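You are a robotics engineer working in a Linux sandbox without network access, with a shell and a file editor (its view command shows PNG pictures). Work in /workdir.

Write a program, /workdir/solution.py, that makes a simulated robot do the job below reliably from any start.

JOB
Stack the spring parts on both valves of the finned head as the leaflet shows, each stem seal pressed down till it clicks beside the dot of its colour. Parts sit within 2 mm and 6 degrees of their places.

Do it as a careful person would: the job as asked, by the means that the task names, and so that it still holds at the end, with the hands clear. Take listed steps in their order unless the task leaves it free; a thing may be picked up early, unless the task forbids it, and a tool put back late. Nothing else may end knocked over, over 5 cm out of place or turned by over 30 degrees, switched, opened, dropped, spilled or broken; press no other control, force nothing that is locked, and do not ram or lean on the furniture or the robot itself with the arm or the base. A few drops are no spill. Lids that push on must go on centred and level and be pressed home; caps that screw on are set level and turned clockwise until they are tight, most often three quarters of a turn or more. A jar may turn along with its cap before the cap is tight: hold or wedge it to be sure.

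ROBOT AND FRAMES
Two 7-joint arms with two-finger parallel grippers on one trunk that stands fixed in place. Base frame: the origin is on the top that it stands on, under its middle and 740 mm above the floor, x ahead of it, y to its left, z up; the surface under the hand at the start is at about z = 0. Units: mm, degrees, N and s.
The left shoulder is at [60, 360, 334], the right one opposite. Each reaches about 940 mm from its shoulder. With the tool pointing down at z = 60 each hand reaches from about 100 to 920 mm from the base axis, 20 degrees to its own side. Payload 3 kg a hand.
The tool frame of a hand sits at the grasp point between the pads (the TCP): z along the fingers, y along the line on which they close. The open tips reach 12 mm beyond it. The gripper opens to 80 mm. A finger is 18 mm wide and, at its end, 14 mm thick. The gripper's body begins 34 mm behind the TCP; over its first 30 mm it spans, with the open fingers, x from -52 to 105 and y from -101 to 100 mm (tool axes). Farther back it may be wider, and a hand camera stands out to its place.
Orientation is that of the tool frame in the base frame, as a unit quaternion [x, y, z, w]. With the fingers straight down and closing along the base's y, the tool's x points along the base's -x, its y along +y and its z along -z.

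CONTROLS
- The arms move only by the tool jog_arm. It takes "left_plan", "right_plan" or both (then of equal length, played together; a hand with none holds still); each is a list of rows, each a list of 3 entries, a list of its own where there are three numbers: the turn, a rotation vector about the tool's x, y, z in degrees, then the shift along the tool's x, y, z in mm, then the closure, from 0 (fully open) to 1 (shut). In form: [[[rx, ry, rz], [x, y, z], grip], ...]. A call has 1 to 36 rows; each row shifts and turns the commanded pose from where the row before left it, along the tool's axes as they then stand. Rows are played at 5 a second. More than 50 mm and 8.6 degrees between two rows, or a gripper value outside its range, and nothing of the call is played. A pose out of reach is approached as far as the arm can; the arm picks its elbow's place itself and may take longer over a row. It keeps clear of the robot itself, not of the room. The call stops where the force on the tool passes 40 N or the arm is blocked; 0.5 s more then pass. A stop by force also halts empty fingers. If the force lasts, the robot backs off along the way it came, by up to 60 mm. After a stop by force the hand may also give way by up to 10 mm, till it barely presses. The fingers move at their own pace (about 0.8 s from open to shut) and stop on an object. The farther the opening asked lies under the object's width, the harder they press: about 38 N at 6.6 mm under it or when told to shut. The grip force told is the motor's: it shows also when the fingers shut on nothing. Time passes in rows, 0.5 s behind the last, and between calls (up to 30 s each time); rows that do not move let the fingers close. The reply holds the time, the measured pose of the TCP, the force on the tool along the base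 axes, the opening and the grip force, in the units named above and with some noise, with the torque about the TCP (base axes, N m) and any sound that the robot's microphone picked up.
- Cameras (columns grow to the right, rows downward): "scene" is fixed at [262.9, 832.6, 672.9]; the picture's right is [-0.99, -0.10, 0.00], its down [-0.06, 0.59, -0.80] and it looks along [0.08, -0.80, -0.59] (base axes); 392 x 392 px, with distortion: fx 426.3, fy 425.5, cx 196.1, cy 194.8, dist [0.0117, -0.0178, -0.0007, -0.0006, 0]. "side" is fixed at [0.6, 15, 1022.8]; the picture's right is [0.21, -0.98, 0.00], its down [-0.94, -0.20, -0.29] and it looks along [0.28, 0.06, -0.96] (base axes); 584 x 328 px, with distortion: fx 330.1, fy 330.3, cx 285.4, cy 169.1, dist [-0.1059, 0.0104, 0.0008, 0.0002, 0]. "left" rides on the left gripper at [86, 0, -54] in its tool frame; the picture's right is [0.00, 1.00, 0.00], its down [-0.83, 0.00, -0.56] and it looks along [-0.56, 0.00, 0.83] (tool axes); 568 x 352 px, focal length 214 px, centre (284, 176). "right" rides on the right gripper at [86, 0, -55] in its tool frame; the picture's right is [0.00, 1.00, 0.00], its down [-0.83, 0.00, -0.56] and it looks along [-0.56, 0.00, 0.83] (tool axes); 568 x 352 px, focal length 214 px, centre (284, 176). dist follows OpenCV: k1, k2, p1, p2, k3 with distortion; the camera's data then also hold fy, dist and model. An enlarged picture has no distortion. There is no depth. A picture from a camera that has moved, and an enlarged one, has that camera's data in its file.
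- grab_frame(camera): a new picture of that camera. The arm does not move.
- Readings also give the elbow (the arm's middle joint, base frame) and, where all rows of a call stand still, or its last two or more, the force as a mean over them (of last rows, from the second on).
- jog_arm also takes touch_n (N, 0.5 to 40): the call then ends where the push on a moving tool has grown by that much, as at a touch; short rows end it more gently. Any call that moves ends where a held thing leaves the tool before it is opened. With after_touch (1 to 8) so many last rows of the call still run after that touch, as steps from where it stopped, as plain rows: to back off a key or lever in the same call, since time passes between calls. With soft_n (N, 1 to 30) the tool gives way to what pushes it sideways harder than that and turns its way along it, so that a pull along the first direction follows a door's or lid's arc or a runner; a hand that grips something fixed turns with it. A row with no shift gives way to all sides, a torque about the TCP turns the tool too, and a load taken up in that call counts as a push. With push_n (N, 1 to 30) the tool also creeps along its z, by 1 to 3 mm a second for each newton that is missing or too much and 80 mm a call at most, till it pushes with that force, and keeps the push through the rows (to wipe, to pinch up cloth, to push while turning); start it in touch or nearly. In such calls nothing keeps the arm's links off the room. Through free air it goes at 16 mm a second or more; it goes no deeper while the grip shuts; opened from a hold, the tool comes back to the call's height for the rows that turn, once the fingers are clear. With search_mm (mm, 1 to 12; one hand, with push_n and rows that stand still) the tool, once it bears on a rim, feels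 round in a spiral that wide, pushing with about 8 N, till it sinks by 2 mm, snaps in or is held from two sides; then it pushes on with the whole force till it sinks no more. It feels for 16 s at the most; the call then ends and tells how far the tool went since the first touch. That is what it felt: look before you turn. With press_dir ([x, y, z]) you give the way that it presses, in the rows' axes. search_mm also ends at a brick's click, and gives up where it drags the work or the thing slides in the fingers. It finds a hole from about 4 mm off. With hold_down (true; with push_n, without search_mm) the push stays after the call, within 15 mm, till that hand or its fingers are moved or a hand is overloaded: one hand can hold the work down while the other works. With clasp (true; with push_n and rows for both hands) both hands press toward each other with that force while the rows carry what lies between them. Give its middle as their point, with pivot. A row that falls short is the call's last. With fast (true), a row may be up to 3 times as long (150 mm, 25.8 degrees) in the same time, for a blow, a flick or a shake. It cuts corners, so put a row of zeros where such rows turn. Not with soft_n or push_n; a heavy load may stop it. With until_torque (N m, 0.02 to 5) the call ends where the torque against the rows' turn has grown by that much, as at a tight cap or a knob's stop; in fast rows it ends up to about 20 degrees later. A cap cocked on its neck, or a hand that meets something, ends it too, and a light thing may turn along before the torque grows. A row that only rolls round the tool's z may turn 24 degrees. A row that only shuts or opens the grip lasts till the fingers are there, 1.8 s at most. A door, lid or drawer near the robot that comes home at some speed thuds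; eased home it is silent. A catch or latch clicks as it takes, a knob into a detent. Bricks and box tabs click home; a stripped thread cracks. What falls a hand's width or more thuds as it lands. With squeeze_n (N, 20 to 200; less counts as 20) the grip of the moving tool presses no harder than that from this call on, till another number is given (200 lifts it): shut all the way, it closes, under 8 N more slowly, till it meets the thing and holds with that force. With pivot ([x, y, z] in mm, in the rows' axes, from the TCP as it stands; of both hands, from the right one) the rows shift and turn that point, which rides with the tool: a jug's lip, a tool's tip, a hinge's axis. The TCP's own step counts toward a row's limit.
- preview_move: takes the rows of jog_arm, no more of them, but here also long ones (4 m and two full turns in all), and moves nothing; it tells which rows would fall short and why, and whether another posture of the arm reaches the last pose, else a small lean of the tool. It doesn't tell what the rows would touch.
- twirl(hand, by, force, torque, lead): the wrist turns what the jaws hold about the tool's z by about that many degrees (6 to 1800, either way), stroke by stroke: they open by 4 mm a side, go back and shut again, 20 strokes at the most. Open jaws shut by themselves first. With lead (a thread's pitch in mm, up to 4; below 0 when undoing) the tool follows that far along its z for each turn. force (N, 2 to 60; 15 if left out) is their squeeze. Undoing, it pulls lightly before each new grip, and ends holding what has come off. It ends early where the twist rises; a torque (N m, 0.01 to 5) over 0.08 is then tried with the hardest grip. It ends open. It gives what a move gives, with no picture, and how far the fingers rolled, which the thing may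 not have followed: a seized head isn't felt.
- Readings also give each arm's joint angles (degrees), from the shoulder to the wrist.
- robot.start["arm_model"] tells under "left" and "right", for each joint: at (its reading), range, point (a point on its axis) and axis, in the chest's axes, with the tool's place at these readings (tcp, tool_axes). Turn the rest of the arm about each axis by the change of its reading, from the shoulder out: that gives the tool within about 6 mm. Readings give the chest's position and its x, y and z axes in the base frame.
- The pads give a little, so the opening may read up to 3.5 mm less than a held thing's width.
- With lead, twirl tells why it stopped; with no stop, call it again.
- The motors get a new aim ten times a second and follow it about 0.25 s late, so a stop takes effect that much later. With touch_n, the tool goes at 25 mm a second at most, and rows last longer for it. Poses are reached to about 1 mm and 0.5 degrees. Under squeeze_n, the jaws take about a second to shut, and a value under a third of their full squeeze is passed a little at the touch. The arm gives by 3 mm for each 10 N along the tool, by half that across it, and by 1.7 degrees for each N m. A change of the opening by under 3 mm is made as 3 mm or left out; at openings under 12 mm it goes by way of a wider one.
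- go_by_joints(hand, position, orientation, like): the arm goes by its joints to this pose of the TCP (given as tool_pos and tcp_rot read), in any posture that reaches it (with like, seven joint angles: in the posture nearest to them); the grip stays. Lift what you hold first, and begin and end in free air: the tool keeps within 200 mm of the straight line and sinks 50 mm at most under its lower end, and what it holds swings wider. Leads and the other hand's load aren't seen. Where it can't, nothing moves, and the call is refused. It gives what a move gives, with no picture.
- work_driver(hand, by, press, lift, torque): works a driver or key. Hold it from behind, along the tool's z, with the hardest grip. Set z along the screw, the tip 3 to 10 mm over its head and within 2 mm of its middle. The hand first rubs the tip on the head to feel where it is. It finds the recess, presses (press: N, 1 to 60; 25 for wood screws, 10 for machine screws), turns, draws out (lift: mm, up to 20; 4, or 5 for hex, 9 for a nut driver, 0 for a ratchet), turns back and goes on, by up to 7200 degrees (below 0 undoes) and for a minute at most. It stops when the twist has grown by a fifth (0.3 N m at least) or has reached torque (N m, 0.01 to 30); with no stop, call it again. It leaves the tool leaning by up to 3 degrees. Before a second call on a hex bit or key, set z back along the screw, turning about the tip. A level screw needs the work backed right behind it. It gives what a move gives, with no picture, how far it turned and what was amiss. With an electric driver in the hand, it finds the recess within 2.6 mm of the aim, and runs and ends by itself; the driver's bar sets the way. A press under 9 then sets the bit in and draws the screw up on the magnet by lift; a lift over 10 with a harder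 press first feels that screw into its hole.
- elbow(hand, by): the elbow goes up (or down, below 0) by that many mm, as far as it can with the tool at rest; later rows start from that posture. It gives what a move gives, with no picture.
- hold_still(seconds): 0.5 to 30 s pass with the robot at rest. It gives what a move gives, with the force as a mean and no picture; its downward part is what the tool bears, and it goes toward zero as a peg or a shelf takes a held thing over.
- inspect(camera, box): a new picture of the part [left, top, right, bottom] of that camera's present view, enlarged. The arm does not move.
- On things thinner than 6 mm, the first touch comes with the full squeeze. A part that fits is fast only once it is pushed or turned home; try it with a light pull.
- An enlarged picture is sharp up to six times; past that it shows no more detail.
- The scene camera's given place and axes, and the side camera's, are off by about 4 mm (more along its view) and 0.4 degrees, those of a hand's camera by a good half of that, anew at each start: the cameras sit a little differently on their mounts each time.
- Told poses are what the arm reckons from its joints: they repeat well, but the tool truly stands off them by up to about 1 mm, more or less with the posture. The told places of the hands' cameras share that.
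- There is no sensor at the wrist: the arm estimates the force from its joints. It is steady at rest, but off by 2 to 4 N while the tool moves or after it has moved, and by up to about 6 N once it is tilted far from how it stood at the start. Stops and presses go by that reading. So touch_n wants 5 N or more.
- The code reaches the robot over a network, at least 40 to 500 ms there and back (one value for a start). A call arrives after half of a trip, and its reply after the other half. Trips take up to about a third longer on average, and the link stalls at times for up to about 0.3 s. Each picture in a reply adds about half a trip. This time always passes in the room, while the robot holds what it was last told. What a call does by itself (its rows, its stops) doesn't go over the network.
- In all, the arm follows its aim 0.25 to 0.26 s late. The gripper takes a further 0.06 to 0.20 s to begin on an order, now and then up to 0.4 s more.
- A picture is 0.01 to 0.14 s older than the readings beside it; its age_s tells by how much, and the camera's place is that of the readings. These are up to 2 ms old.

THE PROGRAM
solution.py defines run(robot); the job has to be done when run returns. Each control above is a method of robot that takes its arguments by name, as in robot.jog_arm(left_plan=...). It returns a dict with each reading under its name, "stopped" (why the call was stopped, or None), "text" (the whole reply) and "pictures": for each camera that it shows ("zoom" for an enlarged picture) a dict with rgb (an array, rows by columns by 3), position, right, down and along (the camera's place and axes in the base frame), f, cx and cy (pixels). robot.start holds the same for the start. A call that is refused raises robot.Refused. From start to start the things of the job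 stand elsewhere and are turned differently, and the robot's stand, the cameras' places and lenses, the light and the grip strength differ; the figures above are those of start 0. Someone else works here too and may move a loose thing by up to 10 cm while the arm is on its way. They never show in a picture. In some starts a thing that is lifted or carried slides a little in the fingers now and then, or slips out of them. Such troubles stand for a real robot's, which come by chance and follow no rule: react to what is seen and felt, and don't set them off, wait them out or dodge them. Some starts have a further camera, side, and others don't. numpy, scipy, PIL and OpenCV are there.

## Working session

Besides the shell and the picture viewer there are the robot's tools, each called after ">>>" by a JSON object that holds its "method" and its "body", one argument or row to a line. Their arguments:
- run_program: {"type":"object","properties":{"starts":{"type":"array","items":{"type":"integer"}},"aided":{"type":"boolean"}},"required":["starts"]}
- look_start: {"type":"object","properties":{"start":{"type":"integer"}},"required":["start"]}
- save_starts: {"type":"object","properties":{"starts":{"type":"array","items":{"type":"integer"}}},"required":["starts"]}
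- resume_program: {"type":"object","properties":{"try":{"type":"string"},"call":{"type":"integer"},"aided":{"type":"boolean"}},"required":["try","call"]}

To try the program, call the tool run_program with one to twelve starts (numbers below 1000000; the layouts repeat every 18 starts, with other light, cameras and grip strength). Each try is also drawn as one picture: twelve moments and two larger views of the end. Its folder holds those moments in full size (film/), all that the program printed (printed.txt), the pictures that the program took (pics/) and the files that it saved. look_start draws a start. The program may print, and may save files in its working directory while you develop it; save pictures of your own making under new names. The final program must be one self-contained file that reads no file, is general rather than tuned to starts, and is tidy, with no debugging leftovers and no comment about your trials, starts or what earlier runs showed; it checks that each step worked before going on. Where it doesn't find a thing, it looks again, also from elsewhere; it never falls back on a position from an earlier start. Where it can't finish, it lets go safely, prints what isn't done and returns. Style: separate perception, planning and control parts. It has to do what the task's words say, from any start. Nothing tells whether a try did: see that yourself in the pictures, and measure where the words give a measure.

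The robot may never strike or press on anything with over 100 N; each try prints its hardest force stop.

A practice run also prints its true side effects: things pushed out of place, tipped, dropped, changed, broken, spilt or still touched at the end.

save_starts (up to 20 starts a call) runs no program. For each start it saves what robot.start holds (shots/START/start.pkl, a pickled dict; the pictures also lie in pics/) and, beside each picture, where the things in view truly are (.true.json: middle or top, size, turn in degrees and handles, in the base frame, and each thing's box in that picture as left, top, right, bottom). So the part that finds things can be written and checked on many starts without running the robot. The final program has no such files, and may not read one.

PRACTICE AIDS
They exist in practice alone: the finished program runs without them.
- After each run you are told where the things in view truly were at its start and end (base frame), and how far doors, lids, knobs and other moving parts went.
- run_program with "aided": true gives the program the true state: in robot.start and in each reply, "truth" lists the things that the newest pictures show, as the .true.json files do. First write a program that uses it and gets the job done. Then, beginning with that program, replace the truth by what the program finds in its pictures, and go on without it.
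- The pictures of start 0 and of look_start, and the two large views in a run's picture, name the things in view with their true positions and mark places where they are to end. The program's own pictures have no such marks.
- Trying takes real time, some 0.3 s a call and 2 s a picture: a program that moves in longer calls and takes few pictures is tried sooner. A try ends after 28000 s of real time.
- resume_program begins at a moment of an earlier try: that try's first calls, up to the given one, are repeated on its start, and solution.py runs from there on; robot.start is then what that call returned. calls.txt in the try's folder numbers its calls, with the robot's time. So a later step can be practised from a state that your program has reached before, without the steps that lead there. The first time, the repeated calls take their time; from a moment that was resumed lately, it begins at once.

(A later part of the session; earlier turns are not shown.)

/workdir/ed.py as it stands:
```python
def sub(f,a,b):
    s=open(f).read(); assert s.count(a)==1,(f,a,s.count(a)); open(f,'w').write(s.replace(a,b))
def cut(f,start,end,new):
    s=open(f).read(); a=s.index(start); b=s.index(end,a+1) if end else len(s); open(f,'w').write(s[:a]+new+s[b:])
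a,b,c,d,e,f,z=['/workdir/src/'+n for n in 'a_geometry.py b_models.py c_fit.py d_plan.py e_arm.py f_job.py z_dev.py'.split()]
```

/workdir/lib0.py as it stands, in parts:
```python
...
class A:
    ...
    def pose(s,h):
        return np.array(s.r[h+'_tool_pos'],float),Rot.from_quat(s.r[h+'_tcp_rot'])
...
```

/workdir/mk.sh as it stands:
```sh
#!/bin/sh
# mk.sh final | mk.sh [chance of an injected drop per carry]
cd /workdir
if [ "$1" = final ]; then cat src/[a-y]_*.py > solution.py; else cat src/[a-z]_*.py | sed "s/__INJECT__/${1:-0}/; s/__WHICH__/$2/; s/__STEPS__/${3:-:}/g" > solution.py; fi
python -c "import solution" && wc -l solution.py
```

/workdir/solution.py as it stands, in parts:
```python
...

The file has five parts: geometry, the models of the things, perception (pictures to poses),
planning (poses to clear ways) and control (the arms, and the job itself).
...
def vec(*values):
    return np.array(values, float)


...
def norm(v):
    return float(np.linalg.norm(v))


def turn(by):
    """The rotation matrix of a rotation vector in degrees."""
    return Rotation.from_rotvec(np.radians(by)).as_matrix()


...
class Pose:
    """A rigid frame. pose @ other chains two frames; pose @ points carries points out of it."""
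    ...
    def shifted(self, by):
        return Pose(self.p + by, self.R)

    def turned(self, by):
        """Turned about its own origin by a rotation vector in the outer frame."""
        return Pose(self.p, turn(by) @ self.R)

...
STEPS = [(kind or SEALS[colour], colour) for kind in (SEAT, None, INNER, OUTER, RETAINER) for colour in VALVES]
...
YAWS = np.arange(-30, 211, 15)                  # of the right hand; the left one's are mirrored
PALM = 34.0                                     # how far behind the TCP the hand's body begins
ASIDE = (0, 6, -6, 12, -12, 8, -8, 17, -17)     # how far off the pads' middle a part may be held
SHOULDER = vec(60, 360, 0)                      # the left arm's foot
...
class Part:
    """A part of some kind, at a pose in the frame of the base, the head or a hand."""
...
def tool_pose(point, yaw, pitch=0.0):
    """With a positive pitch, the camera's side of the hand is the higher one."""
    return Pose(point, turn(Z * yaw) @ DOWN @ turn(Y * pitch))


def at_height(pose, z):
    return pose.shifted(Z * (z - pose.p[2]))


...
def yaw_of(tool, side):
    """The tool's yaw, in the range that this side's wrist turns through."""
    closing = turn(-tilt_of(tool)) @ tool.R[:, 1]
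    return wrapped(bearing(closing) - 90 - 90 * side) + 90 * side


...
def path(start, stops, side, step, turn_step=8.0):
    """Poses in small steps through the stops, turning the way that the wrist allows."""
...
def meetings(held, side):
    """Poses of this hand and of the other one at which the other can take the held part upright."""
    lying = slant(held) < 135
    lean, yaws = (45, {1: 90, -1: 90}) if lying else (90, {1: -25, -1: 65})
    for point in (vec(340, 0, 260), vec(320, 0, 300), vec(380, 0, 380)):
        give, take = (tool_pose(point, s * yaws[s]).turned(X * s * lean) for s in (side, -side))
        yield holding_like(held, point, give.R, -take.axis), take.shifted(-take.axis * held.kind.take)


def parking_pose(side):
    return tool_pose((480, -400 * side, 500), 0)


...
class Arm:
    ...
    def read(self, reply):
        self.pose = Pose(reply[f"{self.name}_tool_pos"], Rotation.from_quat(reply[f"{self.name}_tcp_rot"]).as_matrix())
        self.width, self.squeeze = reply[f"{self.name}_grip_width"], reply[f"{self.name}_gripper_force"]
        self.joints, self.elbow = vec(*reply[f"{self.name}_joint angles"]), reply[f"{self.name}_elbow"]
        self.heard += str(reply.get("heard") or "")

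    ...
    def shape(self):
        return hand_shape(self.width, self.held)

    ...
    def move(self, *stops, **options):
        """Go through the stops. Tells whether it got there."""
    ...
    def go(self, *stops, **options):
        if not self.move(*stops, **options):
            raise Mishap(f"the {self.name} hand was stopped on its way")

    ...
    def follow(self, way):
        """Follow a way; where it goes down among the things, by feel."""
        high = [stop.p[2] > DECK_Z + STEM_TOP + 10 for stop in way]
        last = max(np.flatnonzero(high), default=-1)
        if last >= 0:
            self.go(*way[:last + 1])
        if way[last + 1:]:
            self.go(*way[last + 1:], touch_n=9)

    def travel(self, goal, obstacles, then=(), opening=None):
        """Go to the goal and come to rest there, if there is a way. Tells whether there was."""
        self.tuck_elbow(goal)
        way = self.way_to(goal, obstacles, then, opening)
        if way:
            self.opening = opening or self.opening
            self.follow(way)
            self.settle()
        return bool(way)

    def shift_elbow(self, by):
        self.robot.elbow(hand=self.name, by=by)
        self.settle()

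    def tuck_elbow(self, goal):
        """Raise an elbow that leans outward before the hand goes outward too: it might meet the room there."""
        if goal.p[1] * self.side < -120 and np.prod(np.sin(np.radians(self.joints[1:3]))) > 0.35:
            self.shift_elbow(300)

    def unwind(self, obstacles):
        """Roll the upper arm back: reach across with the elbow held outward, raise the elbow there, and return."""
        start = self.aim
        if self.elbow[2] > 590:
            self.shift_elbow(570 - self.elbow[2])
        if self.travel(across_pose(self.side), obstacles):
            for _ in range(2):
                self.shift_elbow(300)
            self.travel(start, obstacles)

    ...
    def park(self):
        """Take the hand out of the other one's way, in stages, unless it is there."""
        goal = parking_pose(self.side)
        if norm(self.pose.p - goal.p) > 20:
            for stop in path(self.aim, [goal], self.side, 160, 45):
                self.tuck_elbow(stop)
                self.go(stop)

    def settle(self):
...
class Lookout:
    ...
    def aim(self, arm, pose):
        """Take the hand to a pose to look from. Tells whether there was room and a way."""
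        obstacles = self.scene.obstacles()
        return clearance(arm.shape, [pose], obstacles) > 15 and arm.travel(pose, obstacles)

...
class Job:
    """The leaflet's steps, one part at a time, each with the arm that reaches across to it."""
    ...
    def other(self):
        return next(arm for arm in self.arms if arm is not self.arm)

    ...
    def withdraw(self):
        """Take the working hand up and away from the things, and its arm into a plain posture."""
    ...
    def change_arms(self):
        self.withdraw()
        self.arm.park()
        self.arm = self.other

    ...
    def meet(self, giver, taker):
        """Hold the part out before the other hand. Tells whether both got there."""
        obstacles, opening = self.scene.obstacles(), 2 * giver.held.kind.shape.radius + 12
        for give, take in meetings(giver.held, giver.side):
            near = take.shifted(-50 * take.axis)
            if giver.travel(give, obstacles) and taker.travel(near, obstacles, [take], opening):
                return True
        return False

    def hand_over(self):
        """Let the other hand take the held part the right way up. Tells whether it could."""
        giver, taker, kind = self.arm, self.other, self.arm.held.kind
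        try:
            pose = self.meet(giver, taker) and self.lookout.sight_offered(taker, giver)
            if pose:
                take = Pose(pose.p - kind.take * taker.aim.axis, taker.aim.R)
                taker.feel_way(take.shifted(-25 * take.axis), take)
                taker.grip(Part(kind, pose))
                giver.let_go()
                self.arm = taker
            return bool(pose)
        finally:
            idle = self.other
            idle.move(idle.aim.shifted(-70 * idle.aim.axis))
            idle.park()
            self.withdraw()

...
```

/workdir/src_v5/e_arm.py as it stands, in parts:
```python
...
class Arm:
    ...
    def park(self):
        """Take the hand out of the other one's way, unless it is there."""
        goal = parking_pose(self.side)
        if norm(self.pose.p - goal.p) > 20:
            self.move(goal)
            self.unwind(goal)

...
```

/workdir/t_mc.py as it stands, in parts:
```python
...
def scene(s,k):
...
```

```bash
cd /workdir && cp -r src src_v6 && python - <<'E'
from ed import *
sub(d,'''    lean, yaws = (45, {1: 90, -1: 90}) if lying else (90, {1: -25, -1: 65})
    for point in (vec(340, 0, 260), vec(320, 0, 300), vec(380, 0, 380)):
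        give, take = (tool_pose(point, s * yaws[s]).turned(X * s * lean) for s in (side, -side))
''','''    lean, back, yaws = (45, 25, {1: 90, -1: 90}) if lying else (90, 0, {1: -25, -1: 65})
    for point in (vec(380, 0, 280), vec(340, 0, 280), vec(380, 0, 380)):
        give, take = (tool_pose(point, s * yaws[s]).turned(X * s * lean).turned(Y * back) for s in (side, -side))
''')
sub(d,'''PALM = 34.0                                     # how far behind the TCP the hand's body begins
''','''PALM, WRIST = 34.0, 207.0                       # how far behind the TCP they are
''')
sub(e,'''        """Raise an elbow that leans outward before the hand goes outward too: it might meet the room there."""
        if goal.p[1] * self.side < -120 and np.prod(np.sin(np.radians(self.joints[1:3]))) > 0.35:
''','''        """Raise an elbow that leans outward before the wrist goes outward too: it might meet the room there."""
        if (goal @ (-WRIST * Z))[1] * self.side < -120 and np.prod(np.sin(np.radians(self.joints[1:3]))) > 0.35:
''')
sub(f,'''        obstacles, opening = self.scene.obstacles(), 2 * giver.held.kind.shape.radius + 12
        for give, take''','''        obstacles, opening = self.scene.obstacles(), 2 * giver.held.kind.shape.radius + 12
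        self.withdraw()
        for arm in self.arms:
            arm.shift_elbow(300)
        for give, take''')
sub(f,'''            idle.move(idle.aim.shifted(-70 * idle.aim.axis))
''','''            idle.tuck_elbow(idle.aim)
            idle.move(idle.aim.shifted(-70 * idle.aim.axis))
''')
E
cat > t_meet.py <<'E'

np.set_printoptions(suppress=True,precision=0,linewidth=200)
class Spy:
    def __init__(s,r): s.r=r; s.start=r.start; s.Refused=r.Refused; s.reset()
    def reset(s): s.worst={'left':(0,None),'right':(0,None)}; s.notes=[]
    def __getattr__(s,n):
        f=getattr(s.r,n)
        def g(**k):
            r=f(**k)
            for h,sg in(('left',1),('right',-1)):
                if h+'_elbow' in r and r[h+'_elbow'][1]*sg>s.worst[h][0]: s.worst[h]=(r[h+'_elbow'][1]*sg,np.array(r[h+'_elbow']),np.array(r[h+'_tool_pos']))
            if r.get('stopped'): s.notes.append(r['stopped'][:90])
            return r
        return g
def run(robot):
    rng=np.random.default_rng(int(robot.start['pictures']['right']['rgb'].sum())%100000)
    robot=Spy(robot); job=Job(robot)
    for a in job.arms: a.move(at_height(a.aim,420))
    job.scene.leaflet=Pose((470,0,0))
    obstacles=job.scene.obstacles()
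    for trial in range(14):
        try:
            job.other.park(); job.withdraw()
            if rng.random()<.5: job.change_arms(); job.withdraw()
            a=job.arm; s=a.side
            for _ in range(10):
                st=tool_pose((rng.uniform(180,360),s*rng.uniform(-100,400),170),s*rng.choice(YAWS),rng.choice([0,0,16,-16,32]))
                if a.travel(st,obstacles): break
            lying=rng.random()<.5
            held=Part(STEPS[4][0],Pose((0,0,0),turn(Y*(-90 if lying else 0))))
            robot.reset(); j0=a.joints; t0=job.other.joints
            giver,taker=job.arm,job.other
            job.withdraw()
            for arm in job.arms: arm.shift_elbow(300)
            ok=False
            for i,(give,take) in enumerate(meetings(held,s)):
                near=take.shifted(-50*take.axis)
                if giver.travel(give.shifted(-20*give.axis),obstacles) and taker.travel(near,obstacles,[take]): ok=True; break
            jg,jt=giver.joints,taker.joints
            if ok: job.arm=taker
            idle=job.other
            idle.tuck_elbow(idle.aim); idle.move(idle.aim.shifted(-50*idle.aim.axis)); idle.park(); job.withdraw()
            print(a.name,'lying' if lying else 'flip ',ok,i,st.p,'%.0f'%yaw_of(st,s),jg,jt,'\n      L',*robot.worst['left'][1:],'R',*robot.worst['right'][1:],robot.notes)
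        except (Mishap,robot.Refused) as m: print('MISHAP',m,robot.notes)
E
cat src/[a-f]_*.py t_meet.py > solution.py; grep -n "PALM" src/*.py
```

```text
src/d_plan.py:8:PALM, WRIST = 34.0, 207.0                       # how far behind the TCP they are
src/d_plan.py:363:    return max(held.kind.release, STEM_TOP + 2 - PALM - held.pose.p[2])
```

>>> {"method": "run_program", "body": {
  "starts": [3,12]
}}

```text
start 3: the program ran to its end; ended at 749 s after 456 calls; force stops 0; side effects: none; picture: runs/048_start3/film.png
truly, at the start (base frame, mm): finned head middle [321.0, -95.0, 54.0], turned -22.0 degrees; spring seat middle [276.0, 55.0, 16.0], turned -87.0 degrees; inner spring middle [270.0, -305.0, 23.0], turned -76.0 degrees; outer spring middle [287.0, -373.0, 25.0], turned -76.0 degrees; spring retainer middle [271.0, 165.0, 16.0], turned -87.0 degrees; spring seat middle [332.0, 57.0, 16.0], turned -87.0 degrees; inner spring middle [325.0, -292.0, 23.0], turned -76.0 degrees; outer spring middle [342.0, -360.0, 25.0], turned -76.0 degrees; spring retainer middle [327.0, 167.0, 16.0], turned -87.0 degrees; green stem seal middle [273.0, 110.0, 11.0], turned -87.0 degrees; red stem seal middle [329.0, 112.0, 11.0], turned -87.0 degrees; spring leaflet middle [561.0, -68.0, 133.0], turned -80.0 degrees; spring tray middle [306.0, -332.0, 8.0], turned -76.0 degrees; seal tray middle [301.0, 111.0, 9.0], turned -87.0 degrees
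truly, at the end (base frame, mm): finned head middle [321.0, -95.0, 54.0], turned -22.0 degrees; spring seat middle [276.0, 55.0, 16.0], turned -87.0 degrees; inner spring middle [270.0, -305.0, 23.0], turned -76.0 degrees; outer spring middle [287.0, -373.0, 25.0], turned -76.0 degrees; spring retainer middle [271.0, 165.0, 16.0], turned -87.0 degrees; spring seat middle [332.0, 57.0, 16.0], turned -87.0 degrees; inner spring middle [325.0, -292.0, 23.0], turned -76.0 degrees; outer spring middle [342.0, -360.0, 25.0], turned -76.0 degrees; spring retainer middle [327.0, 167.0, 16.0], turned -87.0 degrees; green stem seal middle [273.0, 110.0, 11.0], turned -87.0 degrees; red stem seal middle [329.0, 112.0, 11.0], turned -87.0 degrees; seal tray middle [301.0, 111.0, 9.0], turned -87.0 degrees; spring leaflet middle [561.0, -68.0, 133.0], turned -80.0 degrees
 400. 502.] R [ -20. -401.  648.] [ 413. -180.  353.] []
left lying True 0 [207.  84. 170.] -30 [ 46. -10. -13. 143.  61.  56. -86.] [ 35. -14.  -7. 142.  58.  62. -85.] 
      L [ 20. 405. 655.] [426. 167. 383.] R [   4. -368.  656.] [ 481. -400.  500.] []
right flip  True 0 [204.  36. 170.] -15 [ 36.  -5. -10. 156. 112.  78. -39.] [  67.  -11.  -49.  159.  102.   74. -129.] 
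      L [114. 392. 655.] [380.  64. 280.] R [ -19. -405.  648.] [ 414. -180.  353.] []
right lying True 0 [221. 119. 170.] 0 [ 54. -11. -21. 143.  61.  55. -86.] [ 35. -14.  -7. 142.  57.  62. -85.] 
      L [  4. 416. 651.] [481. 398. 502.] R [  28. -422.  653.] [ 428. -167.  383.] []
right lying True 0 [346. -13. 170.] 165 [ 42. -10.  -8. 143.  62.  57. -87.] [ 44. -14. -16. 142.  56.  60. -84.] 
      L [  5. 383. 655.] [481. 399. 501.] R [  18. -397.  656.] [ 427. -167.  384.] []
left lying True 0 [ 191. -315.  170.] 15 [ 34. -10.  -1. 143.  63.  58. -88.] [ 40. -14. -11. 142.  56.  61. -84.] 
      L [ 16. 383. 657.] [427. 165. 384.] R [   5. -377.  655.] [ 481. -400.  500.] []
left lying True 0 [ 290. -376.  170.] -165 [ 20. -10.  12. 142.  65.  60. -89.] [ 50. -15. -22. 142.  54.  60. -83.] 
      L [ 10. 357. 657.] [428. 166. 384.] R [   5. -394.  654.] [ 481. -400.  498.] []
left lying True 0 [342.  88. 170.] -75 [ 19. -10.  14. 142.  65.  60. -89.] [ 42. -14. -13. 142.  57.  60. -85.] 
      L [  8. 355. 656.] [426. 166. 383.] R [   4. -420.  650.] [ 479. -401.  499.] []
left flip  True 0 [314. -53. 170.] -150 [  61.   -6.  -36.  156.  111.   75. -130.] [ 51.  -9. -33. 159. 104.  77. -39.] 
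      L [ 11. 464. 640.] [404. 153. 334.] R [   5. -397.  654.] [ 481. -399.  503.] []
right lying True 0 [357. -76. 170.] 180 [ 48. -11. -15. 143.  61.  56. -86.] [ 40. -14. -12. 142.  56.  61. -84.] 
      L [  2. 380. 655.] [479. 400. 499.] R [  23. -415.  654.] [ 427. -167.  383.] []
left flip  True 0 [343.   2. 170.] -45 [  51.   -6.  -26.  156.  112.   76. -129.] [ 45.  -8. -27. 159. 104.  78. -39.] 
      L [  7. 442. 646.] [405. 153. 334.] R [   4. -389.  655.] [ 481. -401.  500.] []
left lying True 0 [305.  82. 170.] -15 [ 30. -10.   3. 143.  64.  58. -88.] [ 62. -16. -32. 143.  52.  57. -81.] 
      L [ 12. 375. 657.] [426. 167. 383.] R [   1. -411.  651.] [ 478. -401.  501.] []
left lying True 0 [260. -97. 170.] -150 [ 34. -10.  -1. 143.  63.  58. -87.] [ 61. -16. -32. 143.  52.  57. -82.] 
      L [ 15. 382. 657.] [427. 167. 382.] R [   7. -439.  646.] [ 481. -399.  501.] []

start 12: the program ran to its end; ended at 645 s after 455 calls; force stops 0; side effects: none; picture: runs/048_start12/film.png
truly, at the start (base frame, mm): finned head middle [250.0, -101.0, 54.0], turned -12.0 degrees; spring seat middle [273.0, 54.0, 16.0], turned -87.0 degrees; inner spring middle [270.0, -311.0, 23.0], turned -103.0 degrees; outer spring middle [255.0, -380.0, 25.0], turned -103.0 degrees; spring retainer middle [267.0, 164.0, 16.0], turned -87.0 degrees; spring seat middle [329.0, 58.0, 16.0], turned -87.0 degrees; inner spring middle [325.0, -324.0, 23.0], turned -103.0 degrees; outer spring middle [309.0, -392.0, 25.0], turned -103.0 degrees; spring retainer middle [323.0, 167.0, 16.0], turned -87.0 degrees; green stem seal middle [270.0, 109.0, 11.0], turned -87.0 degrees; red stem seal middle [326.0, 113.0, 11.0], turned -87.0 degrees; spring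 leaflet middle [569.0, -214.0, 133.0], turned -88.0 degrees; seal tray middle [298.0, 111.0, 9.0], turned -87.0 degrees; spring tray middle [290.0, -352.0, 8.0], turned -103.0 degrees
truly, at the end (base frame, mm): finned head middle [250.0, -101.0, 54.0], turned -12.0 degrees; spring seat middle [273.0, 54.0, 16.0], turned -87.0 degrees; inner spring middle [270.0, -311.0, 23.0], turned -103.0 degrees; outer spring middle [255.0, -380.0, 25.0], turned -103.0 degrees; spring retainer middle [267.0, 164.0, 16.0], turned -87.0 degrees; spring seat middle [329.0, 58.0, 16.0], turned -87.0 degrees; inner spring middle [325.0, -324.0, 23.0], turned -103.0 degrees; outer spring middle [309.0, -392.0, 25.0], turned -103.0 degrees; spring retainer middle [323.0, 167.0, 16.0], turned -87.0 degrees; green stem seal middle [270.0, 109.0, 11.0], turned -87.0 degrees; red stem seal middle [326.0, 113.0, 11.0], turned -87.0 degrees; seal tray middle [298.0, 111.0, 9.0], turned -87.0 degrees; spring leaflet middle [569.0, -214.0, 133.0], turned -88.0 degrees
] [ 481. -399.  500.] []
right flip  True 0 [341. 101. 170.] 150 [ 46.  -5. -20. 156. 112.  77. -39.] [ 102.  -58.  -83.  158.   84.   30. -132.] 
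      L [194. 600. 511.] [380.  63. 280.] R [ -18. -432.  643.] [ 413. -180.  354.] []
left lying True 0 [181. -17. 170.] -75 [ 67. -12. -33. 143.  58.  53. -85.] [ 46. -14. -18. 142.  55.  60. -84.] 
      L [ 33. 440. 650.] [428. 167. 382.] R [   1. -387.  654.] [ 478. -400.  502.] []
left flip  True 0 [272. -57. 170.] -75 [  60.   -6.  -34.  156.  111.   75. -130.] [ 63. -11. -45. 159. 103.  75. -39.] 
      L [ 10. 463. 640.] [405. 153. 335.] R [   2. -410.  652.] [ 480. -400.  500.] []
left flip  True 0 [346. -55. 170.] -165 [  39.   -5.  -14.  156.  112.   78. -129.] [ 60. -10. -42. 159. 103.  76. -40.] 
      L [  3. 416. 651.] [406. 153. 335.] R [   6. -435.  647.] [ 480. -400.  500.] []
left flip  True 0 [236.  99. 170.] -120 [  46.   -6.  -21.  156.  112.   76. -129.] [ 48.  -9. -31. 159. 104.  78. -39.] 
      L [  5. 435. 647.] [405. 152. 335.] R [   4. -433.  647.] [ 479. -400.  500.] []
left flip  True 0 [ 245. -320.  170.] -75 [  57.   -6.  -32.  156.  112.   76. -130.] [ 68. -11. -50. 159. 103.  74. -40.] 
      L [ 10. 457. 642.] [406. 153. 335.] R [   5. -415.  651.] [ 482. -399.  500.] []
left flip  True 0 [ 332. -108.  170.] 30 [  37.   -5.  -11.  156.  112.   78. -129.] [ 65. -11. -48. 159. 103.  75. -40.] 
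      L [ -1. 411. 651.] [404. 152. 335.] R [   3. -443.  645.] [ 477. -401.  500.] []
left lying True 0 [ 297. -392.  170.] 15 [ 28. -10.   4. 142.  63.  59. -88.] [ 62. -16. -32. 143.  52.  56. -82.] 
      L [ 14. 372. 657.] [428. 167. 383.] R [   6. -440.  646.] [ 480. -400.  499.] []
right flip  True 0 [335. 235. 170.] 210 [ 69.  -7. -43. 156. 111.  74. -40.] [  35.   -8.  -17.  160.  105.   80. -128.] 
      L [101. 361. 658.] [378.  63. 281.] R [  -8. -478.  631.] [ 413. -181.  352.] []
right lying True 0 [244. 320. 170.] 60 [ 47. -10. -14. 143.  62.  56. -87.] [ 38. -14. -10. 142.  57.  61. -85.] 
      L [  5. 374. 656.] [481. 398. 502.] R [  23. -410.  655.] [ 427. -167.  383.] []
left lying True 0 [ 182. -186.  170.] 15 [ 37. -10.  -4. 143.  62.  57. -87.] [ 46. -14. -17. 142.  55.  60. -84.] 
      L [ 17. 393. 656.] [427. 167. 384.] R [   4. -386.  655.] [ 481. -400.  500.] []
left lying True 0 [189.  68. 170.] -105 [ 30. -10.   2. 143.  64.  58. -88.] [ 59. -16. -30. 143.  52.  57. -82.] 
      L [ 14. 376. 657.] [427. 167. 383.] R [   1. -409.  651.] [ 478. -400.  502.] []
```

```bash
cd /workdir && head -n 6 runs/048_start3/printed.txt; echo; head -n 8 runs/048_start12/printed.txt
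```

```text
right lying True 0 [277.  48. 170.] 165 [ 44. -10. -11. 143.  62.  56. -87.] [ 51. -15. -23. 142.  54.  59. -83.] 
      L [  4. 396. 654.] [481. 400. 500.] R [  21. -408.  655.] [ 426. -166.  384.] []
right flip  True 0 [273.   2. 170.] 75 [ 34.  -5.  -8. 156. 113.  78. -39.] [  57.  -10.  -39.  159.  104.   76. -129.] 
      L [  4. 420. 650.] [480. 400. 502.] R [ -20. -401.  648.] [ 413. -180.  353.] []
left lying True 0 [207.  84. 170.] -30 [ 46. -10. -13. 143.  61.  56. -86.] [ 35. -14.  -7. 142.  58.  62. -85.] 
      L [ 20. 405. 655.] [426. 167. 383.] R [   4. -368.  656.] [ 481. -400.  500.] []

left lying True 0 [192.  42. 170.] -75 [ 39. -10.  -6. 143.  62.  57. -88.] [ 34. -14.  -6. 142.  58.  62. -85.] 
      L [ 19. 396. 656.] [426. 166. 383.] R [   4. -366.  656.] [ 480. -400.  500.] []
left lying True 0 [ 283. -104.  170.] -45 [ 64. -12. -30. 143.  58.  53. -85.] [ 44. -14. -15. 142.  56.  60. -84.] 
      L [ 33. 439. 650.] [428. 167. 383.] R [   3. -381.  655.] [ 481. -399.  500.] []
right flip  True 0 [341. 101. 170.] 150 [ 46.  -5. -20. 156. 112.  77. -39.] [ 102.  -58.  -83.  158.   84.   30. -132.] 
      L [194. 600. 511.] [380.  63. 280.] R [ -18. -432.  643.] [ 413. -180.  354.] []
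left lying True 0 [181. -17. 170.] -75 [ 67. -12. -33. 143.  58.  53. -85.] [ 46. -14. -18. 142.  55.  60. -84.] 
      L [ 33. 440. 650.] [428. 167. 382.] R [   1. -387.  654.] [ 478. -400.  502.] []
```

```bash
cd /workdir && python - <<'E'
from ed import *
sub(f,'''        for arm in self.arms:
            arm.shift_elbow(300)
''','')
sub(f,'''            idle.tuck_elbow(idle.aim)
            idle.move(idle.aim.shifted(-70 * idle.aim.axis))
''','''            idle.move(idle.aim.shifted(-70 * idle.aim.axis))
''')
sub(e,'''        if last >= 0:
            self.go(*way[:last + 1])
''','''        if last >= 0:
            self.cruise(*way[:last + 1])
''')
sub(e,'''        self.tuck_elbow(goal)
        way = self.way_to''','''        way = self.way_to''')
cut(e,'''    def tuck_elbow(self, goal):''','''    def unwind''','''    def tuck_elbow(self):
        """Raise the elbow if it leans outward."""
        if np.prod(np.sin(np.radians(self.joints[1:3]))) > 0.2:
            self.shift_elbow(300)

    def cruise(self, *stops):
        """Go through stops in free air. Toward its own side it goes in stages, lest the elbow swing into the room."""
        if (stops[-1] @ (-WRIST * Z))[1] * self.side > -120:
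            self.go(*stops)
            return
        for stage in path(self.aim, list(stops), self.side, 130, 35):
            self.tuck_elbow()
            self.go(stage)
        self.tuck_elbow()

''')
sub(e,'''        """Take the hand out of the other one's way, in stages, unless it is there."""
        goal = parking_pose(self.side)
        if norm(self.pose.p - goal.p) > 20:
            for stop in path(self.aim, [goal], self.side, 160, 45):
                self.tuck_elbow(stop)
                self.go(stop)
''','''        """Take the hand out of the other one's way, unless it is there."""
        goal = parking_pose(self.side)
        if norm(self.pose.p - goal.p) > 20:
            self.cruise(goal)
''')
s=open('t_meet.py').read()
s=s.replace("            for arm in job.arms: arm.shift_elbow(300)\n","").replace("idle.tuck_elbow(idle.aim); ","").replace("range(14)","range(20)")
s=s.replace("print(a.name,'lying'","open('o.txt','a').write(' '.join(map(str,(a.name,'lying'").replace("*robot.worst['right'][1:],robot.notes)","*robot.worst['right'][1:],robot.notes,'\\n'))))")
open('t_meet.py','w').write(s)
E
cat src/[a-f]_*.py t_meet.py > solution.py; python -c "import solution"; tail -5 t_meet.py
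```

```text
            if ok: job.arm=taker
            idle=job.other
            idle.move(idle.aim.shifted(-50*idle.aim.axis)); idle.park(); job.withdraw()
            open('o.txt','a').write(' '.join(map(str,(a.name,'lying' if lying else 'flip ',ok,i,st.p,'%.0f'%yaw_of(st,s),jg,jt,'\n      L',*robot.worst['left'][1:],'R',*robot.worst['right'][1:],robot.notes,'\n'))))
        except (Mishap,robot.Refused) as m: print('MISHAP',m,robot.notes)
```

>>> {"method": "run_program", "body": {
  "starts": [3,12,7]
}}

```text
start 3: the program ran to its end; ended at 1104 s after 732 calls; force stops 0; side effects: none; picture: runs/049_start3/film.png
truly, at the start (base frame, mm): finned head middle [321.0, -95.0, 54.0], turned -22.0 degrees; spring seat middle [276.0, 55.0, 16.0], turned -87.0 degrees; inner spring middle [270.0, -305.0, 23.0], turned -76.0 degrees; outer spring middle [287.0, -373.0, 25.0], turned -76.0 degrees; spring retainer middle [271.0, 165.0, 16.0], turned -87.0 degrees; spring seat middle [332.0, 57.0, 16.0], turned -87.0 degrees; inner spring middle [325.0, -292.0, 23.0], turned -76.0 degrees; outer spring middle [342.0, -360.0, 25.0], turned -76.0 degrees; spring retainer middle [327.0, 167.0, 16.0], turned -87.0 degrees; green stem seal middle [273.0, 110.0, 11.0], turned -87.0 degrees; red stem seal middle [329.0, 112.0, 11.0], turned -87.0 degrees; spring leaflet middle [561.0, -68.0, 133.0], turned -80.0 degrees; spring tray middle [306.0, -332.0, 8.0], turned -76.0 degrees; seal tray middle [301.0, 111.0, 9.0], turned -87.0 degrees
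truly, at the end (base frame, mm): finned head middle [251.0, -89.0, 54.0], turned -22.0 degrees; spring seat middle [276.0, 55.0, 16.0], turned -87.0 degrees; inner spring middle [270.0, -305.0, 23.0], turned -76.0 degrees; outer spring middle [287.0, -373.0, 25.0], turned -76.0 degrees; spring retainer middle [271.0, 165.0, 16.0], turned -87.0 degrees; spring seat middle [332.0, 57.0, 16.0], turned -87.0 degrees; inner spring middle [325.0, -292.0, 23.0], turned -76.0 degrees; outer spring middle [342.0, -360.0, 25.0], turned -76.0 degrees; spring retainer middle [327.0, 167.0, 16.0], turned -87.0 degrees; green stem seal middle [273.0, 110.0, 11.0], turned -87.0 degrees; red stem seal middle [329.0, 112.0, 11.0], turned -87.0 degrees; seal tray middle [301.0, 111.0, 9.0], turned -87.0 degrees; spring leaflet middle [561.0, -68.0, 133.0], turned -80.0 degrees

start 12: the program ran to its end; ended at 1039 s after 803 calls; force stops 0; side effects: none; picture: runs/049_start12/film.png
truly, at the start (base frame, mm): finned head middle [250.0, -101.0, 54.0], turned -12.0 degrees; spring seat middle [273.0, 54.0, 16.0], turned -87.0 degrees; inner spring middle [270.0, -311.0, 23.0], turned -103.0 degrees; outer spring middle [255.0, -380.0, 25.0], turned -103.0 degrees; spring retainer middle [267.0, 164.0, 16.0], turned -87.0 degrees; spring seat middle [329.0, 58.0, 16.0], turned -87.0 degrees; inner spring middle [325.0, -324.0, 23.0], turned -103.0 degrees; outer spring middle [309.0, -392.0, 25.0], turned -103.0 degrees; spring retainer middle [323.0, 167.0, 16.0], turned -87.0 degrees; green stem seal middle [270.0, 109.0, 11.0], turned -87.0 degrees; red stem seal middle [326.0, 113.0, 11.0], turned -87.0 degrees; spring leaflet middle [569.0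, -214.0, 133.0], turned -88.0 degrees; seal tray middle [298.0, 111.0, 9.0], turned -87.0 degrees; spring tray middle [290.0, -352.0, 8.0], turned -103.0 degrees
truly, at the end (base frame, mm): finned head middle [250.0, -101.0, 54.0], turned -12.0 degrees; spring seat middle [273.0, 54.0, 16.0], turned -87.0 degrees; inner spring middle [270.0, -311.0, 23.0], turned -103.0 degrees; outer spring middle [255.0, -380.0, 25.0], turned -103.0 degrees; spring retainer middle [267.0, 164.0, 16.0], turned -87.0 degrees; spring seat middle [329.0, 58.0, 16.0], turned -87.0 degrees; inner spring middle [325.0, -324.0, 23.0], turned -103.0 degrees; outer spring middle [309.0, -392.0, 25.0], turned -103.0 degrees; spring retainer middle [323.0, 167.0, 16.0], turned -87.0 degrees; green stem seal middle [270.0, 109.0, 11.0], turned -87.0 degrees; red stem seal middle [326.0, 113.0, 11.0], turned -87.0 degrees; seal tray middle [298.0, 111.0, 9.0], turned -87.0 degrees; spring leaflet middle [569.0, -214.0, 133.0], turned -88.0 degrees

start 7: the program ran to its end; ended at 1007 s after 706 calls; force stops 0; side effects: none; picture: runs/049_start7/film.png
truly, at the start (base frame, mm): finned head middle [282.0, -105.0, 54.0], turned 3.0 degrees; spring seat middle [272.0, 55.0, 16.0], turned -90.0 degrees; inner spring middle [260.0, -275.0, 23.0], turned -94.0 degrees; outer spring middle [255.0, -344.0, 25.0], turned -94.0 degrees; spring retainer middle [272.0, 165.0, 16.0], turned -90.0 degrees; spring seat middle [328.0, 55.0, 16.0], turned -90.0 degrees; inner spring middle [316.0, -279.0, 23.0], turned -94.0 degrees; outer spring middle [311.0, -348.0, 25.0], turned -94.0 degrees; spring retainer middle [328.0, 165.0, 16.0], turned -90.0 degrees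; green stem seal middle [272.0, 110.0, 11.0], turned -90.0 degrees; red stem seal middle [328.0, 110.0, 11.0], turned -90.0 degrees; spring leaflet middle [521.0, -174.0, 133.0], turned -83.0 degrees; spring tray middle [285.0, -311.0, 8.0], turned -94.0 degrees; seal tray middle [300.0, 110.0, 9.0], turned -90.0 degrees
truly, at the end (base frame, mm): finned head middle [282.0, -105.0, 54.0], turned 3.0 degrees; spring seat middle [272.0, 55.0, 16.0], turned -90.0 degrees; inner spring middle [260.0, -275.0, 23.0], turned -94.0 degrees; outer spring middle [255.0, -344.0, 25.0], turned -94.0 degrees; spring retainer middle [272.0, 165.0, 16.0], turned -90.0 degrees; spring seat middle [328.0, 55.0, 16.0], turned -90.0 degrees; inner spring middle [316.0, -279.0, 23.0], turned -94.0 degrees; outer spring middle [311.0, -348.0, 25.0], turned -94.0 degrees; spring retainer middle [328.0, 165.0, 16.0], turned -90.0 degrees; green stem seal middle [272.0, 110.0, 11.0], turned -90.0 degrees; red stem seal middle [328.0, 110.0, 11.0], turned -90.0 degrees; seal tray middle [300.0, 110.0, 9.0], turned -90.0 degrees; spring leaflet middle [521.0, -174.0, 133.0], turned -83.0 degrees
```

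```bash
cd /workdir && cat runs/049_start*/printed.txt; cat runs/049_start*/o.txt > /tmp/o.txt; python - <<'E'
import re
L=open('/tmp/o.txt').read().split('\n')
rows=[]
for a,b in zip(L[0::2],L[1::2]):
    v=[[float(x) for x in m.split()] for m in re.findall(r'\[([-0-9. ]+)\]',b)]
    rows.append((max(v[0][1],-v[2][1]),a,b))
rows.sort(reverse=True)
print(len(rows),sum('True 0' in r[1] for r in rows),[int(r[0]) for r in rows])
for r in rows[:6]: print(r[1],'\n',r[2])
for r in rows:
    if 'True 0' not in r[1] or not r[2].strip().endswith('[]'): print('!!',r[1],r[2])
E
```

```text
60 60 [473, 471, 469, 463, 462, 462, 448, 444, 444, 443, 441, 441, 440, 439, 439, 438, 431, 430, 430, 430, 421, 421, 418, 418, 415, 414, 410, 408, 406, 406, 404, 403, 402, 402, 400, 396, 395, 394, 393, 392, 390, 390, 383, 381, 379, 376, 376, 373, 373, 372, 370, 367, 359, 355, 352, 351, 345, 345, 335, 324]
right lying True 0 [283. 347. 170.] 75 [ 40. -10.  -7. 143.  62.  57. -87.] [ 10. -14.  16. 142.  62.  66. -87.]  
       L [ 14. 341. 657.] [418. 134. 365.] R [ 249. -473.  575.] [290.  -0. 359.] [] 
right flip  True 0 [335. 235. 170.] 210 [ 64.  -7. -38. 156. 111.  74. -40.] [   4.   -8.   13.  160.  106.   83. -127.]  
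       L [  4. 342. 655.] [399. 130. 324.] R [  12. -471.  637.] [ 405. -152.  335.] [] 
left flip  True 0 [ 340. -140.  170.] -15 [  66.   -6.  -40.  156.  111.   74. -130.] [  0.  -8.  18. 160. 107.  84. -38.]  
       L [ 30. 469. 641.] [400. 135. 324.] R [  95. -335.  658.] [380. -63. 280.] [] 
right flip  True 0 [284. 231. 170.] 210 [ -4.  -6.  30. 157. 114.  81. -38.] [  39.   -8.  -22.  159.  105.   79. -129.]  
       L [-20. 463. 633.] [420. 198. 368.] R [  91. -329.  658.] [380. -70. 280.] [] 
right flip  True 0 [273.   2. 170.] 75 [ 16.  -5.  10. 157. 113.  79. -38.] [  32.   -8.  -14.  159.  105.   80. -128.]  
       L [-31. 462. 631.] [440. 265. 412.] R [  -7. -356.  654.] [ 406. -153.  335.] [] 
left flip  True 0 [248.   8. 170.] -150 [  62.   -6.  -37.  156.  111.   75. -130.] [ -0.  -8.  18. 160. 107.  84. -38.]  
       L [ 28. 462. 643.] [400. 135. 325.] R [  93. -334.  658.] [380. -63. 279.] [] 
```

```bash
cd /workdir && ./mk.sh 0.45 ""
```

```text
2051 solution.py
```

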